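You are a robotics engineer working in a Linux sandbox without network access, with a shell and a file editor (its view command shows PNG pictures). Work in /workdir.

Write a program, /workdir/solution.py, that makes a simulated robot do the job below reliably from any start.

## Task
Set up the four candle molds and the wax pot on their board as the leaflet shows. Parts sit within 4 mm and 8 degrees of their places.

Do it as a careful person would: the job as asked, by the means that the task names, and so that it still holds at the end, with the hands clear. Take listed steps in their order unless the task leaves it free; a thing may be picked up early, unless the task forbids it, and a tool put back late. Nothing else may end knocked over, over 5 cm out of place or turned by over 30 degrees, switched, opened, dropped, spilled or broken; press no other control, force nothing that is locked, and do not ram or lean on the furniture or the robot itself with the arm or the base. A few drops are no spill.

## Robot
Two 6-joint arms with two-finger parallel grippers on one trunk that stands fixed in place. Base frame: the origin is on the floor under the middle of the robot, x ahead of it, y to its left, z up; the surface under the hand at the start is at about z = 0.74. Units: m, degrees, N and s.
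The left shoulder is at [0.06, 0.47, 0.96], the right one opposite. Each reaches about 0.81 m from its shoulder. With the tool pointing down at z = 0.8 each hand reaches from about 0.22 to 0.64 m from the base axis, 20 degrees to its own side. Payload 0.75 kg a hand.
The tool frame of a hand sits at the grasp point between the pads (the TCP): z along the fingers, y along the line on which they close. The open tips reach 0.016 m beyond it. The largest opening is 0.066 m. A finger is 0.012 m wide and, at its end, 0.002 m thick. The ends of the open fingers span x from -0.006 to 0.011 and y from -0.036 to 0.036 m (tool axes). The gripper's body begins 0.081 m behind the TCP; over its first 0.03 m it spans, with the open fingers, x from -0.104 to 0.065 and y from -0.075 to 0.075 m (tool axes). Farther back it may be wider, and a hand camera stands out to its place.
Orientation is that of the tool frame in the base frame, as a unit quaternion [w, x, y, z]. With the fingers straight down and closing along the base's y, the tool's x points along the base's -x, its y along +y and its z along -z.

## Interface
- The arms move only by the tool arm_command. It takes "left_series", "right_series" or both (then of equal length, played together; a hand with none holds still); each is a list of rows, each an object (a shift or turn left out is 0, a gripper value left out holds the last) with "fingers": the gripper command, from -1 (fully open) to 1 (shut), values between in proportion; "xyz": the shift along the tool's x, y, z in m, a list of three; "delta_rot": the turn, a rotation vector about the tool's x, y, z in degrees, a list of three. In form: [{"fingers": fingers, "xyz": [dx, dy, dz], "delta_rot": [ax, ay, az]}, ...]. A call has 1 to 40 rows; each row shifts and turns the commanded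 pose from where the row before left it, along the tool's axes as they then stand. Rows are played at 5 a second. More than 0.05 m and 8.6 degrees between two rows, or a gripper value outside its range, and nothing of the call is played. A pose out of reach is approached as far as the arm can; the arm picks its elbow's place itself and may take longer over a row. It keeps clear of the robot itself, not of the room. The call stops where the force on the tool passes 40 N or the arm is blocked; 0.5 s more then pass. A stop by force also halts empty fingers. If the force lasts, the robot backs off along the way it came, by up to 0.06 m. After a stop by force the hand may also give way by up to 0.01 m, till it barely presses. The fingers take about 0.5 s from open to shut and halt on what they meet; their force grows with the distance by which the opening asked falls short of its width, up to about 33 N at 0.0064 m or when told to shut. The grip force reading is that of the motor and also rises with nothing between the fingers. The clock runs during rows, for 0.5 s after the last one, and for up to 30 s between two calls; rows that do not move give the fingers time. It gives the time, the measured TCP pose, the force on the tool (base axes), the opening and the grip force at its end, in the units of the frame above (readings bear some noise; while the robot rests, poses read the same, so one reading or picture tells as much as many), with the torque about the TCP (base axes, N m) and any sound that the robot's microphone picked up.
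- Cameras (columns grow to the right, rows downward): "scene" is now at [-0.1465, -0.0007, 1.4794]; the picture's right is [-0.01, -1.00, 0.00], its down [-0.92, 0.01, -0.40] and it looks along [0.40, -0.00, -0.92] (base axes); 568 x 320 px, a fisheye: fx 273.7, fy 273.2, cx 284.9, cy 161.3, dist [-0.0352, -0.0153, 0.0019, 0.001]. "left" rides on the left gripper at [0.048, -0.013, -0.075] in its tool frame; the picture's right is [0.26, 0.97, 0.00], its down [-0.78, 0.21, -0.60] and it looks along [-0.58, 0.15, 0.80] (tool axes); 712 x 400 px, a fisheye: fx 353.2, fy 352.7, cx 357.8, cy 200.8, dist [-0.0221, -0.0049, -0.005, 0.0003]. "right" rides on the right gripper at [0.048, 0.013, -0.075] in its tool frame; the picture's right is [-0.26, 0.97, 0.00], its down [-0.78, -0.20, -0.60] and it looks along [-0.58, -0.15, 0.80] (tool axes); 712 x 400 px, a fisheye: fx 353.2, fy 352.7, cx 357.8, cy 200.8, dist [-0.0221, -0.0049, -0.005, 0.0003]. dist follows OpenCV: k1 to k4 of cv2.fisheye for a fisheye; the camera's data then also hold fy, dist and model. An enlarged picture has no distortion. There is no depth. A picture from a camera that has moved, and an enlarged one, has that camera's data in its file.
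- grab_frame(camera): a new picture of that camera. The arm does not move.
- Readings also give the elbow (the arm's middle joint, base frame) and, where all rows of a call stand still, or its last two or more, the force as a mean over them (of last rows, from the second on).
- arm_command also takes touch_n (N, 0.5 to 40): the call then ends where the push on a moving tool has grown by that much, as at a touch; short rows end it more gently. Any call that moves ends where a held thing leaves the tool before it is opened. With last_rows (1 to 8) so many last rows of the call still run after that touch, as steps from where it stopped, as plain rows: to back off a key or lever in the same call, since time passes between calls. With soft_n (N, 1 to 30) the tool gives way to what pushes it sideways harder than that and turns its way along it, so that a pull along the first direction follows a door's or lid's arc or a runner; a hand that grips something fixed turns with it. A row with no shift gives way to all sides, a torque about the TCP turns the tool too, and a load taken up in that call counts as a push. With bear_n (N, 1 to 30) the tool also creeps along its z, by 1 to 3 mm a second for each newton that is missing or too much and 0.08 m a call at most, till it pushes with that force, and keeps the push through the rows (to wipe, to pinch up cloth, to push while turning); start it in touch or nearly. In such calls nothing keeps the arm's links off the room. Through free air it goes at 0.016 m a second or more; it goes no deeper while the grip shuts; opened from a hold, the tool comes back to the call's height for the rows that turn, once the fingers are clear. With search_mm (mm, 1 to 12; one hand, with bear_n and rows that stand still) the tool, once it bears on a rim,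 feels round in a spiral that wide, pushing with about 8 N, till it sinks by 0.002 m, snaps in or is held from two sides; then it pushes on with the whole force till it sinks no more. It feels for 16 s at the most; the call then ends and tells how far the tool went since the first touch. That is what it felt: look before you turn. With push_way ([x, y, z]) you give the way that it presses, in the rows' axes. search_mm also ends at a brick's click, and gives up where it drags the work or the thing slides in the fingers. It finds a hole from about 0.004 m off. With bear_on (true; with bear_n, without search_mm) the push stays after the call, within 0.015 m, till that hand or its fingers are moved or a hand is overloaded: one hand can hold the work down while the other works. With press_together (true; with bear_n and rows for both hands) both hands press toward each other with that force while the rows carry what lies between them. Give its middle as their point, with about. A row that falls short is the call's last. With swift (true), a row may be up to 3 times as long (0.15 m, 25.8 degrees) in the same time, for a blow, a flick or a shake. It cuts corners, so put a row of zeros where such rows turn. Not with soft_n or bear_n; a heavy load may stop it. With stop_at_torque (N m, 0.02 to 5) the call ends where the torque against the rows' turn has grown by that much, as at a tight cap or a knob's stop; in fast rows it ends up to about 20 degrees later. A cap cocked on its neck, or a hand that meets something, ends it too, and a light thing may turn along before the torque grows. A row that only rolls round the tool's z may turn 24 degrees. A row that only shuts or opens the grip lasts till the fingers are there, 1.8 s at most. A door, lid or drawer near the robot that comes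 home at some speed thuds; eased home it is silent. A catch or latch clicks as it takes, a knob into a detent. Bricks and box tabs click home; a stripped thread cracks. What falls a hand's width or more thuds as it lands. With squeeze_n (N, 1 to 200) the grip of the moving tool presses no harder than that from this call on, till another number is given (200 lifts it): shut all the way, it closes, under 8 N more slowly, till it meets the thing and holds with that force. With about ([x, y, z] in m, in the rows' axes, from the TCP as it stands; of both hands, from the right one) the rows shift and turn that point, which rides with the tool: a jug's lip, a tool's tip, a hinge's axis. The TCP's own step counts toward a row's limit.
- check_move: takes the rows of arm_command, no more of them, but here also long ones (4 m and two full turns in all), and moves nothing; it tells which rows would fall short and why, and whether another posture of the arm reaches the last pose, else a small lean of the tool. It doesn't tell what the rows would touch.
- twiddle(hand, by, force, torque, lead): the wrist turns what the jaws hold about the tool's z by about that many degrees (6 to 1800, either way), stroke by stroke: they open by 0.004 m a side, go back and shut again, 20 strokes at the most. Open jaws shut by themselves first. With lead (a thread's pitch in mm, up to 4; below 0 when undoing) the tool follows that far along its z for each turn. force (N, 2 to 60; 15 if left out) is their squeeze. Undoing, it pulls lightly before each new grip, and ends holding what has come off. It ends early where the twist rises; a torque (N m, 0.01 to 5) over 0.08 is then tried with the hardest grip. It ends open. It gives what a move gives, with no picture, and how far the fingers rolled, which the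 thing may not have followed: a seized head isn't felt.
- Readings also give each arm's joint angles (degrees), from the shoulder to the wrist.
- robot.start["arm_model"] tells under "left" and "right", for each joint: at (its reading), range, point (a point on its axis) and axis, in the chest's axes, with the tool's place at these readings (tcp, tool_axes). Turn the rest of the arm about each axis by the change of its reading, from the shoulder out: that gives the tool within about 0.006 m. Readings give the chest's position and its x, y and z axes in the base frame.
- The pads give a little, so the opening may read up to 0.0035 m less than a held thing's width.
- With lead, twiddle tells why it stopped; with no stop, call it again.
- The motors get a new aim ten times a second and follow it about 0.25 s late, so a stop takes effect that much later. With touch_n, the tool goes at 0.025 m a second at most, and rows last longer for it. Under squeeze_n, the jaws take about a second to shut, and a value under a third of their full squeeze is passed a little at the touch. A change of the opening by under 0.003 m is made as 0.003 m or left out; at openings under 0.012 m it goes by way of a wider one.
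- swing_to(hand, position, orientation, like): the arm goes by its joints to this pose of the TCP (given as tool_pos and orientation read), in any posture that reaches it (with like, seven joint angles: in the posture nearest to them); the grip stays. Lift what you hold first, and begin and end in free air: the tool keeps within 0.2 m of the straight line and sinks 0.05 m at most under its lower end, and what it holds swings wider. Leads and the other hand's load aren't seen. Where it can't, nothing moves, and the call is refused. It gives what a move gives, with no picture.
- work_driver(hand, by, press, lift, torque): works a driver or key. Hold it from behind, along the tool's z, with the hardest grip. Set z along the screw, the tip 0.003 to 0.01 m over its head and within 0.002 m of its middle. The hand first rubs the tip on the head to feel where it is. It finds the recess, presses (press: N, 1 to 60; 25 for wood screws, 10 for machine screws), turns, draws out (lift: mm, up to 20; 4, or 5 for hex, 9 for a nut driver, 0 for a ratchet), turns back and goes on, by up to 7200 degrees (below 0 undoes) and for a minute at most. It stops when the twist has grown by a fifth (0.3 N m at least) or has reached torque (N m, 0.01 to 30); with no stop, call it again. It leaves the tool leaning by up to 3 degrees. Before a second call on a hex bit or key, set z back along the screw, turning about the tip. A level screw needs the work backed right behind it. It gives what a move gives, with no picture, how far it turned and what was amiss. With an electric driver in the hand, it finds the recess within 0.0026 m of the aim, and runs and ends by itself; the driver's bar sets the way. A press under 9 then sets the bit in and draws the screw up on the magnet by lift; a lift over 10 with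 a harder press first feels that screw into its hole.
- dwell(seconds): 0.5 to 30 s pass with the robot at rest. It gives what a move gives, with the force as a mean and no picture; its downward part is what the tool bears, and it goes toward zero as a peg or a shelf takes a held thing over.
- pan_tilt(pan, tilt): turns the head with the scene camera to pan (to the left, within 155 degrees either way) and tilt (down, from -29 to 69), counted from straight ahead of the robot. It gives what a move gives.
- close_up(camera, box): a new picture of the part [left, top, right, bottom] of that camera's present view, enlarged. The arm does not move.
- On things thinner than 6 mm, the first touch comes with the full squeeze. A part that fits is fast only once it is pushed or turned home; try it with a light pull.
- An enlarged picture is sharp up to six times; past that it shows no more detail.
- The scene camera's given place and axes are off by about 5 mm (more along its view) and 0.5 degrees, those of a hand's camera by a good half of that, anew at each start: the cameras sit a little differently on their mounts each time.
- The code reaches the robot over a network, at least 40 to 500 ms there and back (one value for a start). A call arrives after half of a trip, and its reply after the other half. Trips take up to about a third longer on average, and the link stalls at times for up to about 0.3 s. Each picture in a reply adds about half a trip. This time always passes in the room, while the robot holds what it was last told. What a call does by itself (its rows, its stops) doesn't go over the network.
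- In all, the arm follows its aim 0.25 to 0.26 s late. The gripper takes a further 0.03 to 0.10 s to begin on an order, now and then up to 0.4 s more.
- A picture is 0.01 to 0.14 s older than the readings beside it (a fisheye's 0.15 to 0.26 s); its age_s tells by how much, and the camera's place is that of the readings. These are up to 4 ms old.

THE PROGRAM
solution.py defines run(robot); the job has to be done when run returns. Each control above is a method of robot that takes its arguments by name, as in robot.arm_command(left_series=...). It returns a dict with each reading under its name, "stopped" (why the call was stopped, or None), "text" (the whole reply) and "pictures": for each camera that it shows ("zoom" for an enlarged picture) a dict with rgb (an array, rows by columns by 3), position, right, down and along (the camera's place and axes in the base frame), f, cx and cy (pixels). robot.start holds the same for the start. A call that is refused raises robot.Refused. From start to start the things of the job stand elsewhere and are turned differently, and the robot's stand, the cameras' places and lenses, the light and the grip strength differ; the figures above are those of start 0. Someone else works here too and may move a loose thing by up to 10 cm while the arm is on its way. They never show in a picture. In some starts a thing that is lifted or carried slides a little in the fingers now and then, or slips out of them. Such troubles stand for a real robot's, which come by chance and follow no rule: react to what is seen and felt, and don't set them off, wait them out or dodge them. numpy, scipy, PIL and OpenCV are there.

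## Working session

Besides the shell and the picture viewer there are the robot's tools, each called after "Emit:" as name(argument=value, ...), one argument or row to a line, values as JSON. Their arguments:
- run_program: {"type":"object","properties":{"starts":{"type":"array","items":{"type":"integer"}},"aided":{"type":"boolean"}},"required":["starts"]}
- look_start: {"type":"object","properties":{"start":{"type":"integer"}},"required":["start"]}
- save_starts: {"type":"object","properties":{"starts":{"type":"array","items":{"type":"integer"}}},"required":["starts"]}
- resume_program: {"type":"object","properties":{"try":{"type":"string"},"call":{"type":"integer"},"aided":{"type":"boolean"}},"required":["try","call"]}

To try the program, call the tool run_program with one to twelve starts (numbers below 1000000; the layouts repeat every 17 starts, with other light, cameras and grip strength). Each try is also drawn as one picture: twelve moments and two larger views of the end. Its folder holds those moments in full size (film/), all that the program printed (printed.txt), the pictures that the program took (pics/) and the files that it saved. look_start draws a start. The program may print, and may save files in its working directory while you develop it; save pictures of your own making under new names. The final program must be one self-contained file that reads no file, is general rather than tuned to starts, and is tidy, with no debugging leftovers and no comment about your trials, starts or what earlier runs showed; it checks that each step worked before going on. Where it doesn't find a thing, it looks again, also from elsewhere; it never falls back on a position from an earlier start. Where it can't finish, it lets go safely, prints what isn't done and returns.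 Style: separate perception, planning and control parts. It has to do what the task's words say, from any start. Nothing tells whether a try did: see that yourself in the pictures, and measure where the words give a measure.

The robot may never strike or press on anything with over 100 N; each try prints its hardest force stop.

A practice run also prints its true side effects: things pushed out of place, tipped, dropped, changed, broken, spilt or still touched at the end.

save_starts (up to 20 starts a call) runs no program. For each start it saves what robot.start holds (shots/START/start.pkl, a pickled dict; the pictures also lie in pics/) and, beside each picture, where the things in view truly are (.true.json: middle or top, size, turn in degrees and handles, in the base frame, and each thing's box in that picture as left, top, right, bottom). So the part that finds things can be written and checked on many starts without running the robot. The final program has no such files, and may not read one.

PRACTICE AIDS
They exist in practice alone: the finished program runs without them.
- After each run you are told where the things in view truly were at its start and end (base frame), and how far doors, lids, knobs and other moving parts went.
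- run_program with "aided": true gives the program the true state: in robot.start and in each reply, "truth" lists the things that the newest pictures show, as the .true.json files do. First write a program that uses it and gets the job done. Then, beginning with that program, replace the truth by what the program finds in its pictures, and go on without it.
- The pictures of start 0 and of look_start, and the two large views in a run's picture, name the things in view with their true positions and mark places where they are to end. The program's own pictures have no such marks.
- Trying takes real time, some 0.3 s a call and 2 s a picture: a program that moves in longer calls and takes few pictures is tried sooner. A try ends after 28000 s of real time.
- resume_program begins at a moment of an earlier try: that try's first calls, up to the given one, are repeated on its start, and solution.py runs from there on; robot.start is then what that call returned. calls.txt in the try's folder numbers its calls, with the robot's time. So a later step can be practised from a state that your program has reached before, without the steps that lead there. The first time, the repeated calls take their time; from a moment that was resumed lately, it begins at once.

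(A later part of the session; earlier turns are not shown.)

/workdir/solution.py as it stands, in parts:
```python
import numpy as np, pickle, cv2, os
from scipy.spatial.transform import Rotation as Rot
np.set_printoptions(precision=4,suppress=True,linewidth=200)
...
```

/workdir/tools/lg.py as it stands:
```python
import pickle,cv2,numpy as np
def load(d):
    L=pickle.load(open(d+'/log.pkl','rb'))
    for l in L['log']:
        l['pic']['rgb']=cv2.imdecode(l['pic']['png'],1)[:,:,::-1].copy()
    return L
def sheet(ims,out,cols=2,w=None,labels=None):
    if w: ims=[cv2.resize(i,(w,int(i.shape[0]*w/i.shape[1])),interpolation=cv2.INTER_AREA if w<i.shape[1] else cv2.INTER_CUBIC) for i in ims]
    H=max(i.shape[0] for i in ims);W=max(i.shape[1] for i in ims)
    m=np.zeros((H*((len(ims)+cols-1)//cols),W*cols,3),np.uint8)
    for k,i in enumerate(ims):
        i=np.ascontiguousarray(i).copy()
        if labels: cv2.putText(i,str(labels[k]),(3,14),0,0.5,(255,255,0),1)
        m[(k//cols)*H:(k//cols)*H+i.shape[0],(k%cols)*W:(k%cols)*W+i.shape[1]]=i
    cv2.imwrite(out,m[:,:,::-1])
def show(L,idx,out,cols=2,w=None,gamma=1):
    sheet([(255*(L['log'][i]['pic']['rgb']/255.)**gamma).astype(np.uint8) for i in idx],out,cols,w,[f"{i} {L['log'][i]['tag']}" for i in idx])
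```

Emit:
run_program(
  starts=[1],
)

```text
start 1: the program ran to its end; ended at 87 s after 61 calls; force stops 0; side effects: none; picture: runs/007_start1/film.png
truly, at the start (base frame, m): mold board middle [0.503, -0.039, 0.757], turned -92.0 degrees; floor seal middle [0.393, -0.047, 0.748], turned -55.0 degrees; side panel middle [0.496, 0.382, 0.794], turned -16.0 degrees; side panel middle [0.485, 0.342, 0.794], turned -16.0 degrees; side panel middle [0.473, 0.302, 0.794], turned -16.0 degrees; side panel middle [0.461, 0.261, 0.794], turned -16.0 degrees; clamp collar middle [0.354, 0.15, 0.752], turned 56.0 degrees; long bridge middle [0.604, 0.271, 0.749], turned -76.0 degrees; long wick pin middle [0.349, 0.328, 0.801], turned -116.0 degrees; votive mold middle [0.607, -0.304, 0.765], turned 132.0 degrees; short wick pin middle [0.312, 0.017, 0.78], turned 155.0 degrees; wick bar middle [0.386, -0.234, 0.749], turned -146.0 degrees; votive mold middle [0.488, -0.562, 0.765], turned -113.0 degrees; short wick pin middle [0.405, -0.131, 0.78], turned -47.0 degrees; wick bar middle [0.349, -0.451, 0.749], turned 83.0 degrees; votive mold middle [0.512, -0.306, 0.765], turned -113.0 degrees
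truly, at the end (base frame, m): mold board middle [0.503, -0.039, 0.757], turned -92.0 degrees; floor seal middle [0.393, -0.047, 0.748], turned -55.0 degrees; side panel middle [0.496, 0.382, 0.794], turned -16.0 degrees; side panel middle [0.485, 0.342, 0.794], turned -16.0 degrees; side panel middle [0.473, 0.302, 0.794], turned -16.0 degrees; side panel middle [0.461, 0.261, 0.794], turned -16.0 degrees; clamp collar middle [0.354, 0.15, 0.752], turned 56.0 degrees; long bridge middle [0.604, 0.271, 0.749], turned -76.0 degrees; long wick pin middle [0.349, 0.328, 0.801], turned -116.0 degrees; votive mold middle [0.607, -0.304, 0.765], turned 132.0 degrees; short wick pin middle [0.312, 0.017, 0.78], turned 155.0 degrees; wick bar middle [0.386, -0.234, 0.749], turned -146.0 degrees; votive mold middle [0.488, -0.562, 0.765], turned -113.0 degrees; short wick pin middle [0.405, -0.131, 0.78], turned -47.0 degrees; wick bar middle [0.349, -0.451, 0.749], turned 83.0 degrees; votive mold middle [0.512, -0.306, 0.765], turned -113.0 degrees
left [0.3  0.45 1.  ] [ 3.5 -0.8  1.2] [-0.34  0.23  0.  ] None [3.4, -1.1, 1.6]
t: 3.8
left_tool_pos: [0.3034, 0.4495, 1.0012]
left_orientation: [-0.002, 0.0, 1.0, -0.004]
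left_wrist_force: [2.6, -0.7, 0.0]
left_moment: [0.08, -0.03, 0.02]
left_width: 0.0661
left_gripper_force: 0.0
left_joint angles: [4.4, -20.4, 0.0, 122.2, 0.6, 78.4, 4.2]
left_elbow: [0.011, 0.4741, 1.262]
right_tool_pos: [0.315, -0.1591, 1.0783]
right_orientation: [-0.004, -0.003, 1.0, -0.004]
right_wrist_force: [0.5, -0.4, -0.4]
right_moment: [-0.01, 0.0, -0.03]
right_width: 0.0661
right_gripper_force: 0.1
right_joint angles: [50.6, 9.1, 0.0, 74.9, 0.1, 96.8, 50.3]
right_elbow: [0.1271, -0.388, 1.247]
chest position: [0.0001, 0.0001, 0.96]
chest axes: [[1.0, 0.0, 0.0], [0.0, 1.0, 0.0], [0.0, 0.0, 1.0]]
head pan, tilt: [-15.0, 33.1]
-13.198968981617476 36.894734982635995
right [ 0.42 -0.15  1.05] [-16.8  -0.8   4.4] [-0.59 -6.31  1.64] None [-4.5, -2.5, -1.8]
[33.8, 41.7, 0.0, 32.4, 26.9, 124.9, 56.9]
right [ 0.42 -0.15  1.05] [-15.5   0.7   1.3] [ 44.59 -15.33  70.06] None [-6.8, -4.4, -3.1]
[33.8, 42.4, 0.0, 31.9, 27.1, 124.8, 64.6]
right [ 0.42 -0.15  1.05] [-15.9  -1.   -1.6] [18.05 -9.35 29.86] None [4.0, 2.7, 1.0]
[33.6, 42.4, 0.0, 32.6, 27.2, 124.9, 67.8]
right [ 0.42 -0.15  1.05] [-14.9  -0.8  -0.4] [-5.71 -3.86 -6.93] None [2.4, 2.1, 0.9]
right [ 0.42 -0.15  1.05] [-10.6  -0.5   0.8] [-37.57   6.3  -56.91] None [-5.0, -2.0, -2.3]
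[32.5, 43.2, 0.0, 31.2, 30.0, 124.8, 37.7]
right [ 0.42 -0.15  1.05] [-8.4 -1.7 -0.2] [-53.86  13.23 -80.52] None [-9.6, -4.1, -4.7]
[31.6, 43.7, 0.0, 31.2, 31.8, 124.8, -12.7]
right [ 0.42 -0.15  1.05] [-1.3 -0.1 -8. ] [-0.63  1.37  0.77] None [6.7, 6.1, 3.0]
right [ 0.45 -0.45  0.95] [-2.6  1.7  5. ] [ 1.15 -0.8   0.34] None [3.5, 0.0, 1.2]
right [ 0.45 -0.45  1.1 ] [ 3.3 -3.9  0. ] [ 0.09  0.51 -0.61] None [3.7, -0.6, 0.8]
left [0.45 0.45 1.1 ] [-2.6 -1.8  0.7] [-0.04 -0.   -0.16] None [-0.5, 0.5, 0.8]
left -1 0.0661 0.1
left -0.5 0.05 0.1
left 0 0.0329 0.1
left 0.5 0.0171 0.2
left 0.85 0.0038 0.0
left 1 0.0 25.1
right -1 0.0658 0.1
right -0.5 0.05 0.1
right 0 0.0329 0.0
right 0.5 0.0168 0.0
right 0.85 0.0059 0.1
right 1 0.0 24.5
```

```bash
cd /workdir; d=$(ls -d runs/* | tail -1); echo $d; cd tools; python3 -c "
from lg import *
L=load('../$d')
print([(i,l['tag']) for i,l in enumerate(L['log'])])
show(L,[0,1,2,4,6,8],'../view/a.png',cols=3,w=520,gamma=0.6)
"
```

```text
runs/007_start1
[(0, 'grip 0 -1'), (1, 'grip 0 1'), (2, 'grip -90 -1'), (3, 'grip -90 1'), (4, 'grip -45 -1'), (5, 'grip -45 1'), (6, 'grip 90 -1'), (7, 'grip 90 1'), (8, 'grip 170 -1'), (9, 'grip 170 1'), (10, 'own left -1'), (11, 'fish'), (12, 'own left -0.5'), (13, 'own left 0'), (14, 'own left 0.5'), (15, 'own left 0.85'), (16, 'own left 1'), (17, 'fish'), (18, 'own right -1'), (19, 'fish'), (20, 'own right -0.5'), (21, 'own right 0'), (22, 'own right 0.5'), (23, 'own right 0.85'), (24, 'own right 1'), (25, 'fish')]
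```

View /workdir/view/a.png

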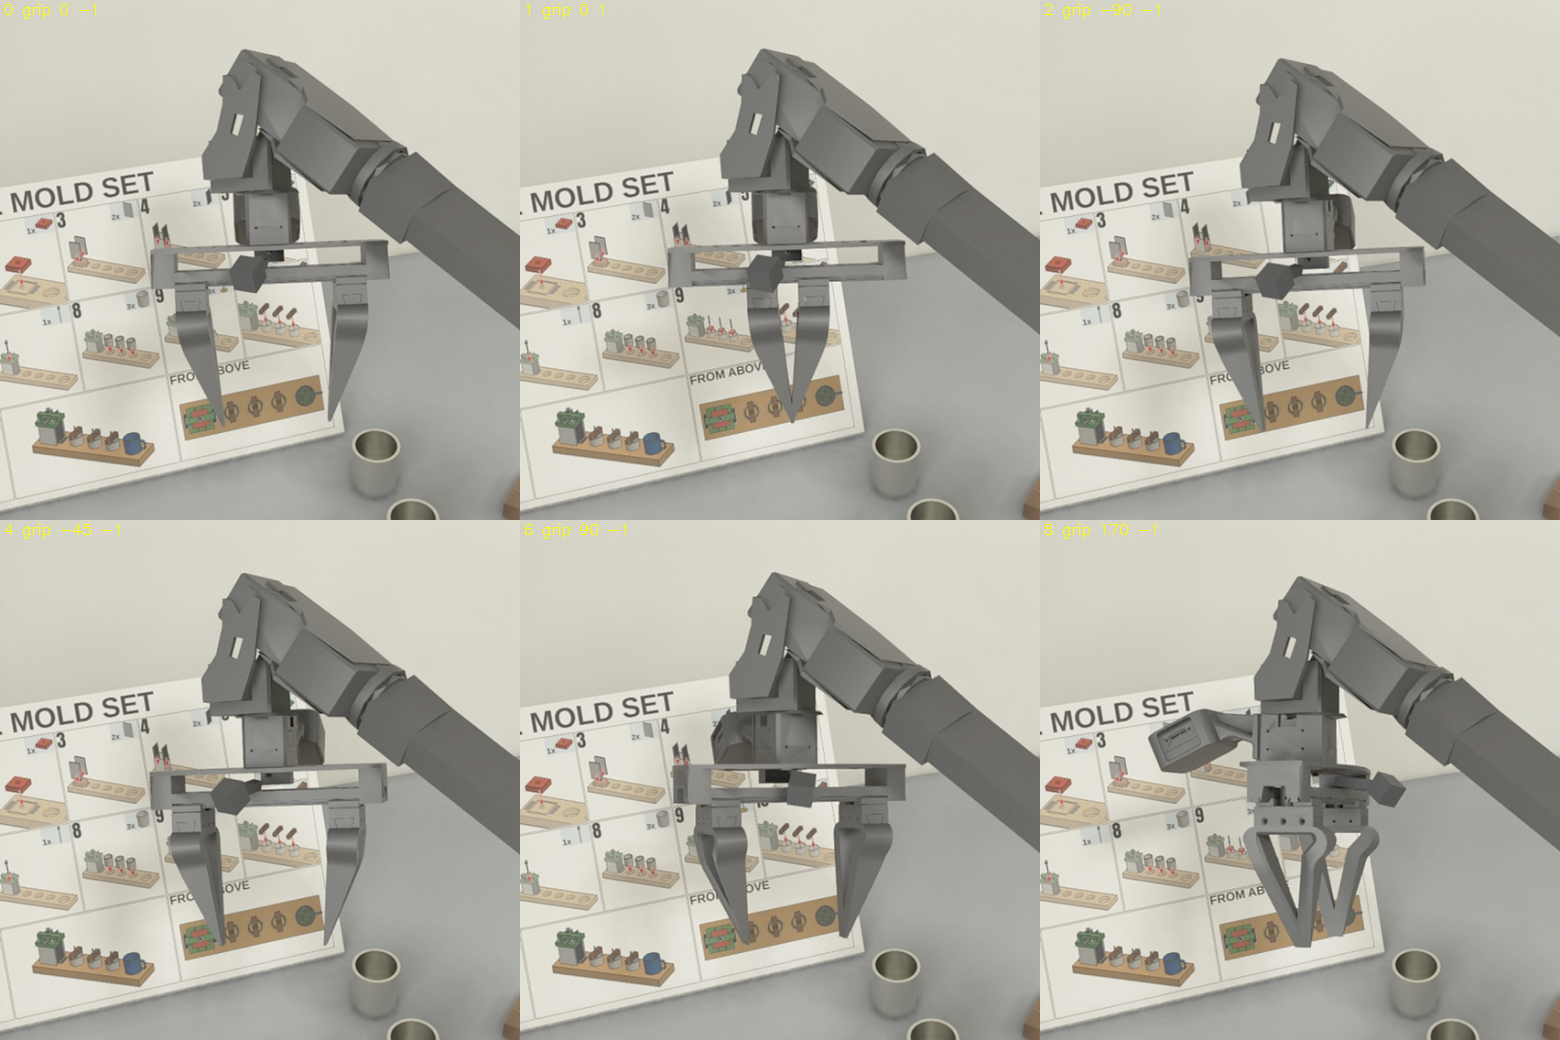

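```bash
cd /workdir/tools; python3 -c "
from lg import *
L=load('../runs/007_start1')
show(L,[10,13,14,16,18,23],'../view/a.png',cols=3,w=520,gamma=0.5)
"
```

```text
(no output)
```

View /workdir/view/a.png

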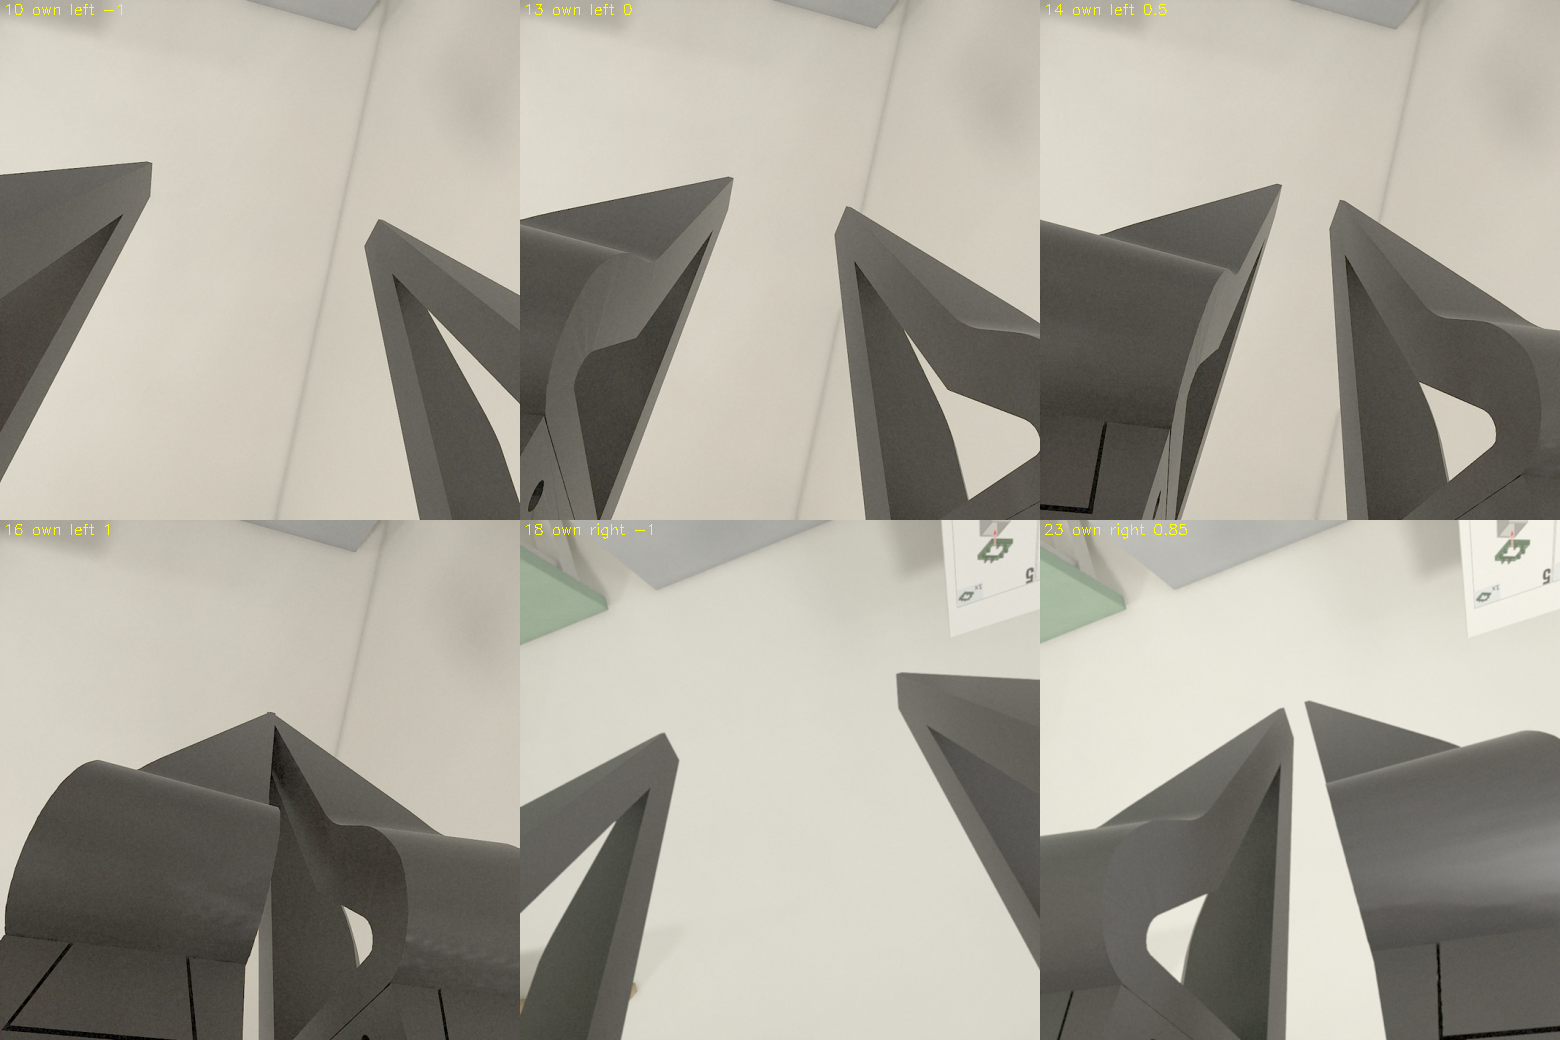

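```bash
mkdir -p /workdir/src; cd /workdir/src; cat > 00_head.py <<'EOF'
"""Sets up the candle mold set on its board, step by step as its leaflet shows.

Perception fits edge models of the parts to enlarged camera pictures and learns how far the arms' readings are off.
Planning picks a hand and a grasp that reach and clear both ends of each move, with a hand-over where one arm can't.
Control steers the soft arms by their joint readings and sets the parts down under the eye of the cameras.
Lengths are in metres; a pose is a 4 x 4 matrix; a part's own frame has its origin in the middle of its foot.
"""
import itertools
from dataclasses import dataclass, field

import cv2
import numpy as np
from scipy.spatial.transform import Rotation

MM = 0.001
DEG = np.pi / 180
TABLE_Z = 0.74
EOF
cat > 10_geometry.py <<'EOF'
# ======================================================================================================================
# Geometry
# ======================================================================================================================


def rotation(vector):
    return cv2.Rodrigues(np.array(vector, float))[0]


def pose(xyz=(0, 0, 0), turn=(0, 0, 0)):
    """The pose at xyz, turned by a rotation vector or matrix."""
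    result = np.eye(4)
    result[:3, :3] = turn if np.ndim(turn) == 2 else rotation(turn)
    result[:3, 3] = xyz
    return result


def upright(x, y, z, yaw=0.0):
    return pose((x, y, z), (0, 0, yaw))


def inverse(frame):
    return pose(-frame[:3, :3].T @ frame[:3, 3], frame[:3, :3].T)


def carry(frame, points):
    return np.asarray(points) @ frame[:3, :3].T + frame[:3, 3]


def shifted(frame, xyz):
    """The pose moved along the base's axes."""
    return pose(xyz) @ frame


def raised(frame, height):
    return shifted(frame, (0, 0, height))


def nudged(frame, step):
    """The pose moved by a shift and a rotation vector in its own axes."""
    return frame @ pose(step[:3], step[3:])


def step_between(start, end):
    """The step that nudges start into end."""
    change = inverse(start) @ end
    return np.concatenate([change[:3, 3], Rotation.from_matrix(change[:3, :3]).as_rotvec()])


def apart(first, second):
    """Distance and angle between two poses."""
    step = step_between(first, second)
    return np.linalg.norm(step[:3]), np.linalg.norm(step[3:])


def yaw_of(frame):
    return np.arctan2(frame[1, 0], frame[0, 0])


def lean_of(frame):
    return np.arccos(np.clip(frame[2, 2], -1, 1))


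def wrapped(angle, period=2 * np.pi):
    return (angle + period / 2) % period - period / 2


def unit(vectors):
    return vectors / (np.linalg.norm(vectors, axis=-1, keepdims=True) + 1e-12)


def spread(shift, turn):
    """Standard deviations of a pose, from millimetres and degrees (one value or three of each)."""
    return np.concatenate([np.ones(3) * shift * MM, np.ones(3) * turn * DEG])


class Convex:
    """A convex solid, kept as its bounding planes."""

    def __init__(self, corners):
        hull = ConvexHull(corners)
        planes = hull.equations[np.unique(hull.equations.round(6), axis=0, return_index=True)[1]]
        self.normals, self.offsets = planes[:, :3], planes[:, 3]
        self.corners = np.asarray(corners, float)[hull.vertices]
        self.faces = np.asarray(corners, float)[hull.simplices]

    def distance(self, points):
        """How far the points lie outside; near corners this is less than the true distance."""
        return (points @ self.normals.T + self.offsets).max(axis=-1)

    def hides(self, eye, points, margin):
        """Which lines of sight from the eye to the points pass through the solid, grown by the margin."""
        at_eye = self.normals @ eye + self.offsets - margin
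        rate = (points - eye) @ self.normals.T
        crossing = -at_eye / np.where(np.abs(rate) < 1e-12, 1e-12, rate)
        enters = np.where(rate < 0, crossing, 0).max(axis=1)
        leaves = np.where(rate >= 0, crossing, 1).min(axis=1)
        return np.maximum(enters, 0) < np.minimum(leaves, 1)
EOF
sed -i 's/^from scipy.spatial.transform/from scipy.spatial import ConvexHull\nfrom scipy.spatial.transform/' 00_head.py
cat > 20_shape.py <<'EOF'
# ======================================================================================================================
# Models of the things (their measures are in millimetres)
# ======================================================================================================================


class Shape:
    """The edges that a camera can see on a thing, and the solids that make it up."""

    def __init__(self, colour=None, spacing=1.5):
        self.colour, self.spacing = colour, spacing
        self.points, self.tangents = np.zeros((0, 3)), np.zeros((0, 3))
        self.barrels, self.solids = [], []

    def samples(self, points, tangents):
        self.points = np.vstack([self.points, points * MM])
        self.tangents = np.vstack([self.tangents, unit(np.broadcast_to(tangents, points.shape))])
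        return self

    def line(self, start, end):
        start, end = np.array(start, float), np.array(end, float)
        length = np.linalg.norm(end - start)
        inset = min(0.25, 1.2 / length)
        fractions = np.linspace(inset, 1 - inset, max(3, round(length / self.spacing)))
        return self.samples(start + fractions[:, None] * (end - start), end - start)

    def loop(self, corners):
        for start, end in zip(corners, np.roll(corners, -1, axis=0)):
            self.line(start, end)
        return self

    def rectangle(self, half_x, half_y, z, x=0.0, y=0.0):
        return self.loop([(x + i * half_x, y + j * half_y, z) for i, j in QUADRANTS])

    def circle(self, radius, z, x=0.0):
        angles = np.linspace(0, 2 * np.pi, max(16, round(2 * np.pi * radius / self.spacing)), endpoint=False)
        cos, sin, zero = np.cos(angles), np.sin(angles), 0 * angles
        return self.samples(np.c_[x + radius * cos, radius * sin, zero + z], np.c_[-sin, cos, zero])

    def solid(self, corners):
        self.solids.append(Convex(np.array(corners, float) * MM))
        return self

    def block(self, half_x, half_y, low, high, x=0.0, y=0.0):
        return self.solid([(x + i * half_x, y + j * half_y, z) for i, j in QUADRANTS for z in (low, high)])

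    def uprights(self, half_x, half_y, low, high, x=0.0, y=0.0):
        for i, j in QUADRANTS:
            self.line((x + i * half_x, y + j * half_y, low), (x + i * half_x, y + j * half_y, high))
        return self

    def box(self, half_x, half_y, low, high, x=0.0, y=0.0):
        self.rectangle(half_x, half_y, low, x, y).rectangle(half_x, half_y, high, x, y)
        return self.uprights(half_x, half_y, low, high, x, y).block(half_x, half_y, low, high, x, y)

    def cylinder(self, radius, low, high):
        """A round solid about the z axis, whose two outline edges depend on where it is seen from."""
        self.barrels.append((radius * MM, np.arange(low + 1.5, high - 1.4, self.spacing) * MM))
        angles = np.arange(24) * np.pi / 12
        return self.solid([(radius * np.cos(a), radius * np.sin(a), z) for a in angles for z in (low, high)])

    def edges(self, eye):
        """Points and tangents of the edges that the thing doesn't hide itself from an eye in its frame."""
        points, tangents = [self.points], [self.tangents]
        for radius, heights in self.barrels:
            aside = np.arccos(min(1.0, radius / (np.hypot(eye[0], eye[1]) + 1e-9)))
            for angle in np.arctan2(eye[1], eye[0]) + np.array([aside, -aside]) if aside > 0.3 else ():
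                points.append(np.outer(heights, (0, 0, 1)) + (radius * np.cos(angle), radius * np.sin(angle), 0))
                tangents.append(np.tile((0.0, 0.0, 1.0), (len(heights), 1)))
        points, tangents = np.vstack(points), np.vstack(tangents)
        seen = ~self.hides(eye, points, -0.15 * MM)
        return points[seen], tangents[seen]

    def hides(self, eye, points, margin):
        hidden = np.zeros(len(points), bool)
        for solid in self.solids:
            hidden |= solid.hides(eye, points, margin)
        return hidden

    def distance(self, points):
        return np.min([solid.distance(points) for solid in self.solids], axis=0)


QUADRANTS = ((1, 1), (-1, 1), (-1, -1), (1, -1))
EOF
cat > 30_view.py <<'EOF'
# ======================================================================================================================
# Perception: pictures, and fitting models to them
# ======================================================================================================================


class View:
    """An enlarged picture, which has no distortion."""

    def __init__(self, picture, white=None):
        self.rgb = cv2.GaussianBlur(picture["rgb"].astype(np.float32), (0, 0), 0.9)
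        self.size = np.array(self.rgb.shape[1::-1])
        self.focal, self.centre = picture["f"], np.array([picture["cx"], picture["cy"]])
        self.read_pose = camera_pose(picture)
        self.white = np.ones(3, np.float32) if white is None else white
        self.masks, self.fields = {}, {}

    def project(self, points):
        return points[..., :2] / np.maximum(points[..., 2:], 1e-4) * self.focal + self.centre

    def rays(self, pixels):
        flat = (np.asarray(pixels, float) - self.centre) / self.focal
        return np.concatenate([flat, np.ones(flat.shape[:-1] + (1,))], axis=-1)

    def normals(self, points, tangents):
        """Unit normals in the picture of edges that are given in the camera's frame."""
        along = tangents[..., :2] * points[..., 2:] - points[..., :2] * tangents[..., 2:]
        return unit(along[..., ::-1] * (1, -1))

    def contains(self, points, border=4):
        pixels = self.project(points)
        return (points[..., 2] > 0.01) & ((pixels > border) & (pixels < self.size - 1 - border)).all(axis=-1)

    def mask(self, colour):
        """Which pixels have one of the COLOURS."""
        if colour not in self.masks:
            if "hsv" not in self.masks:
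                self.masks["hsv"] = cv2.split(cv2.cvtColor(self.rgb / self.white / 255, cv2.COLOR_RGB2HSV))
            hue, saturation, value = self.masks["hsv"]
            hues, saturations = COLOURS[colour]
            self.masks[colour] = (((hue - hues[0]) % 360 <= hues[1] - hues[0]) & (value > 0.06)
                                  & (saturation >= saturations[0]) & (saturation <= saturations[1])).astype(np.uint8)
        return self.masks[colour]

    def near(self, colour):
        """1 on and just beside pixels of the colour, else 0."""
        if colour is None:
            return np.ones(self.rgb.shape[:2], np.float32)
        return cv2.dilate(self.mask(colour), np.ones((7, 7), np.uint8)).astype(np.float32)

    def edge_field(self, colour, blur):
        """Edge directions as doubled angles, weighted by contrast and blurred; at half the picture's size."""
        if colour not in self.fields:
            small = cv2.resize(self.rgb, None, fx=0.5, fy=0.5, interpolation=cv2.INTER_AREA)
            dx, dy = (cv2.Sobel(small, cv2.CV_32F, *order) / 8 for order in ((1, 0), (0, 1)))
            xx, yy, xy = (dx * dx).sum(axis=2), (dy * dy).sum(axis=2), (dx * dy).sum(axis=2)
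            weight = self.near(colour)[::2, ::2] / (xx + yy + 8.0 ** 2)
            self.fields[colour] = np.dstack([(xx - yy) * weight, 2 * xy * weight])
        return cv2.GaussianBlur(self.fields[colour], (0, 0), max(0.6, blur / 2)) * max(1.0, blur / 2)

    def edges_across(self, pixels, normals, reach, colour):
        """Offsets and weights of the strongest edges on lines of the given reach through the pixels."""
        offsets = np.arange(-reach - 2, reach + 3)
        lines = pixels[:, None] + offsets[None, :, None] * normals[:, None]
        sideways = (normals[:, ::-1] * (1, -1))[:, None]
        profile = np.mean([sample(self.rgb, lines + k * sideways) for k in (-2.5, 0, 2.5)], axis=0)
        slope = np.linalg.norm(profile[:, 2:] - profile[:, :-2], axis=2) / 2
        before, here, after = slope[:, :-2], slope[:, 1:-1], slope[:, 2:]
        strength = np.where((here > before) & (here >= after) & (here > 1.3), here, 0)
        strength = strength * sample(self.near(colour), lines[:, 2:-2])
        exact = offsets[2:-2] + np.clip(0.5 * (before - after) / np.minimum(before - 2 * here + after, -1e-6), -1, 1)
        best = np.argsort(-strength, axis=1)[:, :5]
        strength = np.take_along_axis(strength, best, axis=1)
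        return np.take_along_axis(exact, best, axis=1), strength / (strength + 4.0)


def camera_pose(picture):
    axes = Rotation.from_matrix(np.column_stack([picture["right"], picture["down"], picture["along"]]))
    return pose(picture["position"], axes.as_matrix())


def sample(image, pixels):
    pixels = pixels.astype(np.float32)
    return cv2.remap(image, pixels[..., 0], pixels[..., 1], cv2.INTER_LINEAR, borderMode=cv2.BORDER_REPLICATE)


@dataclass(eq=False)
class Body:
    """A camera or a thing, with what is known of its pose.

    The spread holds the standard deviations of the pose along and about the body's own axes; a body with none is
    fixed. With an anchor, it is the pose relative to that other body that is known so well.
    """
    pose: np.ndarray
    shape: Shape = None
    spread: np.ndarray = None
    anchor: "Body" = None


class Sighting:
    """The edges of one thing in one picture."""

    def __init__(self, view, camera, thing, blockers=()):
        self.view, self.camera, self.thing, self.blockers = view, camera, thing, blockers
        self.pick_edges()

    def relative(self):
        return inverse(self.camera.pose) @ self.thing.pose

    def pick_edges(self, most=420):
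        """Takes the model's edge points that should be visible from where the camera is thought to be."""
        relative = self.relative()
        points, tangents = self.thing.shape.edges(inverse(relative)[:3, 3])
        seen = carry(relative, points)
        end_on = np.abs((unit(seen) * (tangents @ relative[:3, :3].T)).sum(axis=1)) > 0.995
        keep = np.flatnonzero(self.view.contains(seen) & ~end_on)
        for other in self.blockers:
            if other is not self.thing and len(keep):
                into_other = inverse(other.pose)
                there = carry(into_other @ self.thing.pose, points[keep])
                keep = keep[~other.shape.hides(carry(into_other, self.camera.pose[:3, 3]), there, 0.6 * MM)]
        keep = keep[::len(keep) // most + 1]
        self.points, self.tangents = points[keep], tangents[keep]

    def scale(self):
        """Pixels to the metre at the thing."""
        return self.view.focal / np.median(carry(self.relative(), self.points)[:, 2])

    def score(self, relatives, blur):
        """How well the picture's edges agree with each of many poses of the thing in the camera's frame."""
        every = len(self.points) // 140 + 1
        edge_field = self.view.edge_field(self.thing.shape.colour, blur)
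        scores = []
        for chunk in np.array_split(relatives, len(relatives) // 2000 + 1):
            axes = chunk[:, :3, :3].transpose(0, 2, 1)
            points = self.points[::every] @ axes + chunk[:, None, :3, 3]
            normals = self.view.normals(points, self.tangents[::every] @ axes)
            found = sample(edge_field, (self.view.project(points) - 0.5) / 2)
            x, y = normals[..., 0], normals[..., 1]
            agreement = found[..., 0] * (x * x - y * y) + found[..., 1] * 2 * x * y
            scores.append((agreement * self.view.contains(points)).mean(axis=1))
        return np.concatenate(scores)

    def measure(self, reach):
        """Looks for edges within reach (in pixels) of where the model's edges fall."""
        relative = self.relative()
        seen = carry(relative, self.points)
        self.pixels = self.view.project(seen)
        self.normals = self.view.normals(seen, self.tangents @ relative[:3, :3].T)
        self.offsets, self.weights = self.view.edges_across(self.pixels, self.normals, reach, self.thing.shape.colour)

    def misfit(self, tolerance):
        """For each model point the way to its likeliest edge, in pixels, and how far that match is trusted."""
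        moved = ((self.view.project(carry(self.relative(), self.points)) - self.pixels) * self.normals).sum(axis=1)
        gaps = self.offsets - moved[:, None]
        trust = self.weights / (1 + (gaps / tolerance) ** 2) ** 2
        best = trust.argmax(axis=1)[:, None]
        return np.take_along_axis(gaps, best, axis=1)[:, 0], np.take_along_axis(trust, best, axis=1)[:, 0]

    def slopes(self):
        """How the edges move, in pixels, with a step of the camera and with a step of the thing."""
        relative = self.relative()
        seen = carry(relative, self.points)
        pull = np.c_[self.normals, -(self.normals * seen[:, :2]).sum(axis=1) / seen[:, 2]] * self.view.focal
        pull /= seen[:, 2:]
        local = pull @ relative[:3, :3]
        return -np.c_[pull, np.cross(seen, pull)], np.c_[local, np.cross(self.points, local)]

    def support(self):
        """The share of the model's visible edge points that lie on an edge of the picture."""
        self.pick_edges()
        if len(self.points) < 12:
            return 0.0
        self.measure(4)
        limit = max(1.2, 0.3 * MM * self.scale())
        return float(((np.abs(self.offsets) < limit) & (self.weights > 0)).any(axis=1).mean())


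def fit(sightings, reaches=(1.5 * MM, 0.7 * MM, 0.4 * MM), expected=None):
    """Moves the free bodies so that their edges meet those in the pictures; gives each one's remaining spread.

    expected holds the poses that the spreads refer to, where these differ from the bodies' present poses.
    """
    bodies = list(dict.fromkeys(body for sighting in sightings for body in (sighting.camera, sighting.thing)))
    free = [body for body in bodies if body.spread is not None]
    place = {body: slice(6 * i, 6 * i + 6) for i, body in enumerate(free)}
    expected = {body: (expected or {}).get(body, anchored(body)) for body in free}
    known = np.diag(np.concatenate([body.spread ** -2.0 for body in free]))
    for reach in reaches:
        for sighting in sightings:
            sighting.pick_edges()
        usable = [sighting for sighting in sightings if len(sighting.points) >= 6]
        pixels = {sighting: max(1.5, reach * sighting.scale()) for sighting in usable}
        for sighting in usable:
            sighting.measure(int(1.5 * pixels[sighting]) + 2)
        for tightness in (1.0, 0.8, 0.65, 0.5):
            rows, gaps = [], []
            for body in free:
                row = np.zeros((6, 6 * len(free)))
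                row[:, place[body]] = np.eye(6)
                if body.anchor in place:
                    row[:, place[body.anchor]] = -step_transfer(anchored(body))
                rows.append(row / body.spread[:, None])
                gaps.append(step_between(anchored(body), expected[body]) / body.spread)
            for sighting in usable:
                gap, trust = sighting.misfit(max(1.0, tightness * pixels[sighting]))
                weight = np.sqrt(trust) / max(1.5, 0.4 * MM * sighting.scale())
                row = np.zeros((len(gap), 6 * len(free)))
                for body, slope in zip((sighting.camera, sighting.thing), sighting.slopes()):
                    if body in place:
                        row[:, place[body]] = slope
                rows.append(row * weight[:, None])
                gaps.append(gap * weight)
            rows = np.vstack(rows)
            known = rows.T @ rows
            step = np.linalg.solve(known, rows.T @ np.concatenate(gaps))
            for body in free:
                body.pose = nudged(body.pose, step[place[body]])
    deviations = np.sqrt(np.diag(np.linalg.inv(known)))
    return {body: deviations[place[body]] for body in free}


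def anchored(body):
    return body.pose if body.anchor is None else inverse(body.anchor.pose) @ body.pose


def step_transfer(relative):
    """Turns a small step of a frame into the step of another frame that rides on it at the relative pose."""
    back = relative[:3, :3].T
    lever = np.cross(relative[:3, 3], np.eye(3))
    return np.block([[back, back @ lever], [np.zeros((3, 3)), back]])


def grid_of_steps(ranges, strides):
    """Poses for all steps (x, y, z and turns about them) on a grid within the ranges."""
    axes = [np.arange(-(count := int(r / s + 0.5)), count + 1) * s for r, s in zip(ranges, strides)]
    steps = np.stack(np.meshgrid(*axes, indexing="ij"), axis=-1).reshape(-1, 6)
    poses = np.tile(np.eye(4), (len(steps), 1, 1))
    poses[:, :3, :3] = Rotation.from_rotvec(steps[:, 3:]).as_matrix()
    poses[:, :3, 3] = steps[:, :3]
    return poses
EOF
cat > /workdir/tools/build.py <<'EOF'
import glob,sys
def build(out,extra=()):
    parts=[open(f).read().strip('\n') for f in sorted(glob.glob('/workdir/src/[0-9]*.py'))+list(extra)]
    open(out,'w').write('\n\n\n'.join(parts)+'\n')
if __name__=='__main__':
    build('/workdir/tools/S.py')
    if len(sys.argv)>1: build('/workdir/solution.py',[] if sys.argv[1]=='final' else sys.argv[1:])
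EOF
cat > 21_models.py <<'EOF'
COLOURS = {"wood": ((15, 45), (0.25, 1)), "green": ((80, 160), (0.2, 1)), "red": ((-15, 18), (0.5, 1)),
           "blue": ((190, 235), (0.3, 1)), "brass": ((32, 58), (0.45, 1)), "brown": ((8, 35), (0.3, 1))}
EOF
cd ../tools; python3 build.py; cat > ba.py <<'EOF'
from S import *
import S
from lg import *
np.set_printoptions(precision=3,suppress=True,linewidth=200)
def draw(view,sightings,gamma=0.7,scale=1):
    im=(255*(view.rgb/255).clip(0,1)**gamma).astype(np.uint8)
    if scale!=1: im=cv2.resize(im,None,fx=scale,fy=scale,interpolation=cv2.INTER_CUBIC)
    for s in sightings:
        s.pick_edges(most=2000)
        if len(s.points)==0: continue
        s.measure(4)
        ok=((np.abs(s.offsets)<max(1.2,0.3*MM*s.scale()))&(s.weights>0)).any(axis=1)
        for p,o in zip(s.pixels,ok):
            cv2.circle(im,tuple((((p+0.5)*scale-0.5)*16).astype(int)),20,(0,255,255) if o else (255,0,255),-1,cv2.LINE_AA,4)
    return im
def board_shape(p):
    s=Shape('wood',2.5)
    s.rectangle(200,50,34).rectangle(200,50,p['base']).block(200,50,0,34)
    s.spacing=1.5
    px=p['px']
    s.rectangle(p['gx'],p['gy'],34,px).rectangle(p['isl'],p['isl'],34,px)
    for g in (-1,1): s.rectangle(p['mw'],p['ml'],34+p['mz'],px+g*p['mx'])
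    for k in range(3): s.circle(p['r'],34,p['x0']+k*p['dx'])
    s.circle(p['R'],34,p['X'])
    return s
def coarse_cam(s,pivot):
    for rng,st,bl in ((spread(0,7),spread(1,0.8),0.9),(spread(6,(0,0,1.0)),spread(2,1.0),0.5),(spread((2,2,4),(0.6,0.6,0.6)),spread((1,1,2),0.6),0.25)):
        G=grid_of_steps(rng,st)
        cams=s.camera.pose@pivot@G@inverse(pivot)
        sc=s.score(np.linalg.inv(cams)@s.thing.pose,bl*DEG*s.view.focal)
        s.camera.pose=cams[sc.argmax()]; s.pick_edges(); pivot=np.eye(4)
    return sc.max()
def bundle(builder,par,free,items,reaches=(1.2,0.8,0.5,0.3,0.3),fixed_cam=False):
    """items: sightings with thing.shape from builder; frees camera poses and parameters"""
    par=dict(par)
    for reach in reaches:
        shape=builder(par)
        for s in items: s.thing.shape=shape
        alt=[]
        for k in free:
            q=dict(par);q[k]+=1e-4;alt.append(builder(q))
        n=len(free);H=np.eye(n)*0.05;g=np.zeros(n)
        for s in items:
            fit([s],reaches=(reach*MM,))
            s.pick_edges(most=3000)
            if len(s.points)<10: continue
            px=max(1.5,reach*MM*s.scale()); s.measure(int(1.5*px)+2)
            gap,tr=s.misfit(max(1,0.5*px)); w=np.sqrt(tr)
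            Jc,Jt=s.slopes(); eye=inverse(s.relative())[:3,3]
            from scipy.spatial import cKDTree
            Jp=[]
            for a in alt:
                P,_=a.edges(eye); d,i=cKDTree(P).query(s.points)
                dp=np.where(d[:,None]<2e-6,(P[i]-s.points)/1e-4,0)
                Jp.append((Jt[:,:3]*dp).sum(1))
            Jp=np.array(Jp).T*w[:,None];Jc=Jc*w[:,None];r=gap*w
            A=Jc.T@Jc+np.diag(s.camera.spread**-2.0);B=Jc.T@Jp
            H+=Jp.T@Jp-B.T@np.linalg.solve(A,B); g+=Jp.T@r-B.T@np.linalg.solve(A,Jc.T@r)
        d=np.linalg.solve(H,g)
        for k,v in zip(free,d): par[k]+=v
    print({k:round(float(v),2) for k,v in par.items()}); print('sd',dict(zip(free,np.sqrt(np.diag(np.linalg.inv(H))).round(2).tolist())))
    shape=builder(par)
    for s in items: s.thing.shape=shape; fit([s],reaches=(0.3*MM,))
    return par
EOF
cat > t1.py <<'EOF'
from ba import *
import time
L=load('../runs/006_start1')
par=dict(base=2,px=-150,gx=30.8,gy=30.8,isl=24.3,mw=6,ml=20,mz=0.1,mx=40,r=23.5,x0=-63,dx=68,R=29,X=150)
board=Body(upright(0.503,-0.039,0.74,-92*DEG),board_shape(par))
items=[];idx=[0,2,4,6,8,10,12,13,14,27,28,29,30,31]
for i in idx:
    l=L['log'][i];v=View(l['pic']);cam=Body(v.read_pose.copy(),spread=spread(20,5))
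    s=Sighting(v,cam,board);t=time.time()
    sc=coarse_cam(s,np.eye(4)); fit([s],reaches=(3*MM,1.5*MM,0.7*MM))
    d=step_between(v.read_pose,cam.pose)
    print(i,l['cam'],round(sc,2),d[:3]*1000,d[3:]/DEG,round(s.support(),2),round(time.time()-t,2))
    items.append(s)
par=bundle(board_shape,par,list(par),items,reaches=(3,2,2,1.2,0.8,0.5,0.3,0.3))
for i,s in zip(idx,items):
    d=step_between(s.view.read_pose,s.camera.pose);print(i,d[:3]*1000,d[3:]/DEG,round(s.support(),2))
sheet([draw(s.view,[s]) for s in (items[2],items[8],items[9],items[12])],'../view/a.png',2)
EOF
python3 t1.py
```

```text
0 left 0.58 [-0.595  2.555 -3.76 ] [-0.43  -0.648  1.578] 0.56 0.6
2 left 0.51 [ 1.183  4.787 -2.335] [ 0.382 -0.573  1.563] 0.43 0.44
4 left 0.62 [ 0.479  4.626 -3.049] [ 0.63  -0.1    1.873] 0.55 0.49
6 left 0.48 [-1.8    7.264 -2.67 ] [1.965 0.125 2.351] 0.45 0.45
8 left 0.64 [-0.185  4.077  0.365] [ 0.82  -0.941  1.923] 0.69 0.46
10 left 0.45 [ 1.103  5.205 -1.251] [ 0.003 -2.306  1.519] 0.45 0.45
12 left 0.67 [-2.408  5.799 -3.732] [-0.166 -0.09   1.269] 0.6 0.56
13 left 0.66 [-1.737  5.486 -3.548] [-0.151 -0.188  1.216] 0.58 0.44
14 left 0.63 [-6.298  4.388 -1.723] [-0.175  0.608  1.715] 0.53 0.57
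27 right 0.57 [-3.625  7.562  0.405] [ 1.442 -2.125  1.124] 0.53 0.54
28 right 0.5 [-1.838 18.391 -1.288] [ 3.947 -0.973  2.514] 0.46 0.49
29 right 0.69 [ 1.697  6.206 -1.425] [ 1.311 -0.503  2.609] 0.66 0.51
30 right 0.52 [12.591  6.525  0.326] [ 1.66  -5.076 -0.224] 0.58 0.55
31 right 0.56 [ 4.204  0.096 -2.807] [ 0.135 -1.832  1.871] 0.46 0.53
{'base': 5.3, 'px': -150.02, 'gx': 30.4, 'gy': 30.35, 'isl': 24.93, 'mw': 5.54, 'ml': 20.0, 'mz': 0.22, 'mx': 38.5, 'r': 22.05, 'x0': -62.14, 'dx': 67.88, 'R': 28.46, 'X': 151.62}
sd {'base': 0.07, 'px': 0.03, 'gx': 0.03, 'gy': 0.02, 'isl': 0.01, 'mw': 0.01, 'ml': 0.03, 'mz': 0.03, 'mx': 0.02, 'r': 0.01, 'x0': 0.05, 'dx': 0.03, 'R': 0.02, 'X': 0.06}
0 [-0.977  2.72  -2.976] [-0.366 -0.487  1.646] 0.91
2 [ 0.036  4.107 -2.423] [ 0.172 -0.223  1.781] 0.79
4 [ 1.012  4.431 -2.749] [ 0.609 -0.219  1.826] 0.94
6 [ 2.355  4.473 -2.229] [ 1.149 -0.775  1.343] 0.73
8 [0.476 4.486 0.363] [ 0.904 -1.06   1.705] 0.97
10 [-2.447  5.001 -0.312] [-0.002 -1.366  1.746] 0.79
12 [-0.509  0.518 -3.423] [-1.056 -0.4    1.158] 0.93
13 [-0.81   0.294 -3.417] [-1.063 -0.308  1.195] 0.93
14 [-0.709  0.628 -3.198] [-1.051 -0.192  1.29 ] 0.86
27 [-1.34   4.128 -0.61 ] [ 0.777 -2.362  1.132] 0.83
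28 [-2.372  9.355 -2.175] [ 2.454 -1.145  2.276] 0.7
29 [ 0.019  2.545 -3.471] [ 0.951 -0.319  2.741] 0.96
30 [ 1.458  8.634 -0.85 ] [ 1.95  -2.564  1.514] 0.85
31 [-0.234  3.914 -3.416] [ 1.402 -0.741  2.828] 0.83
```

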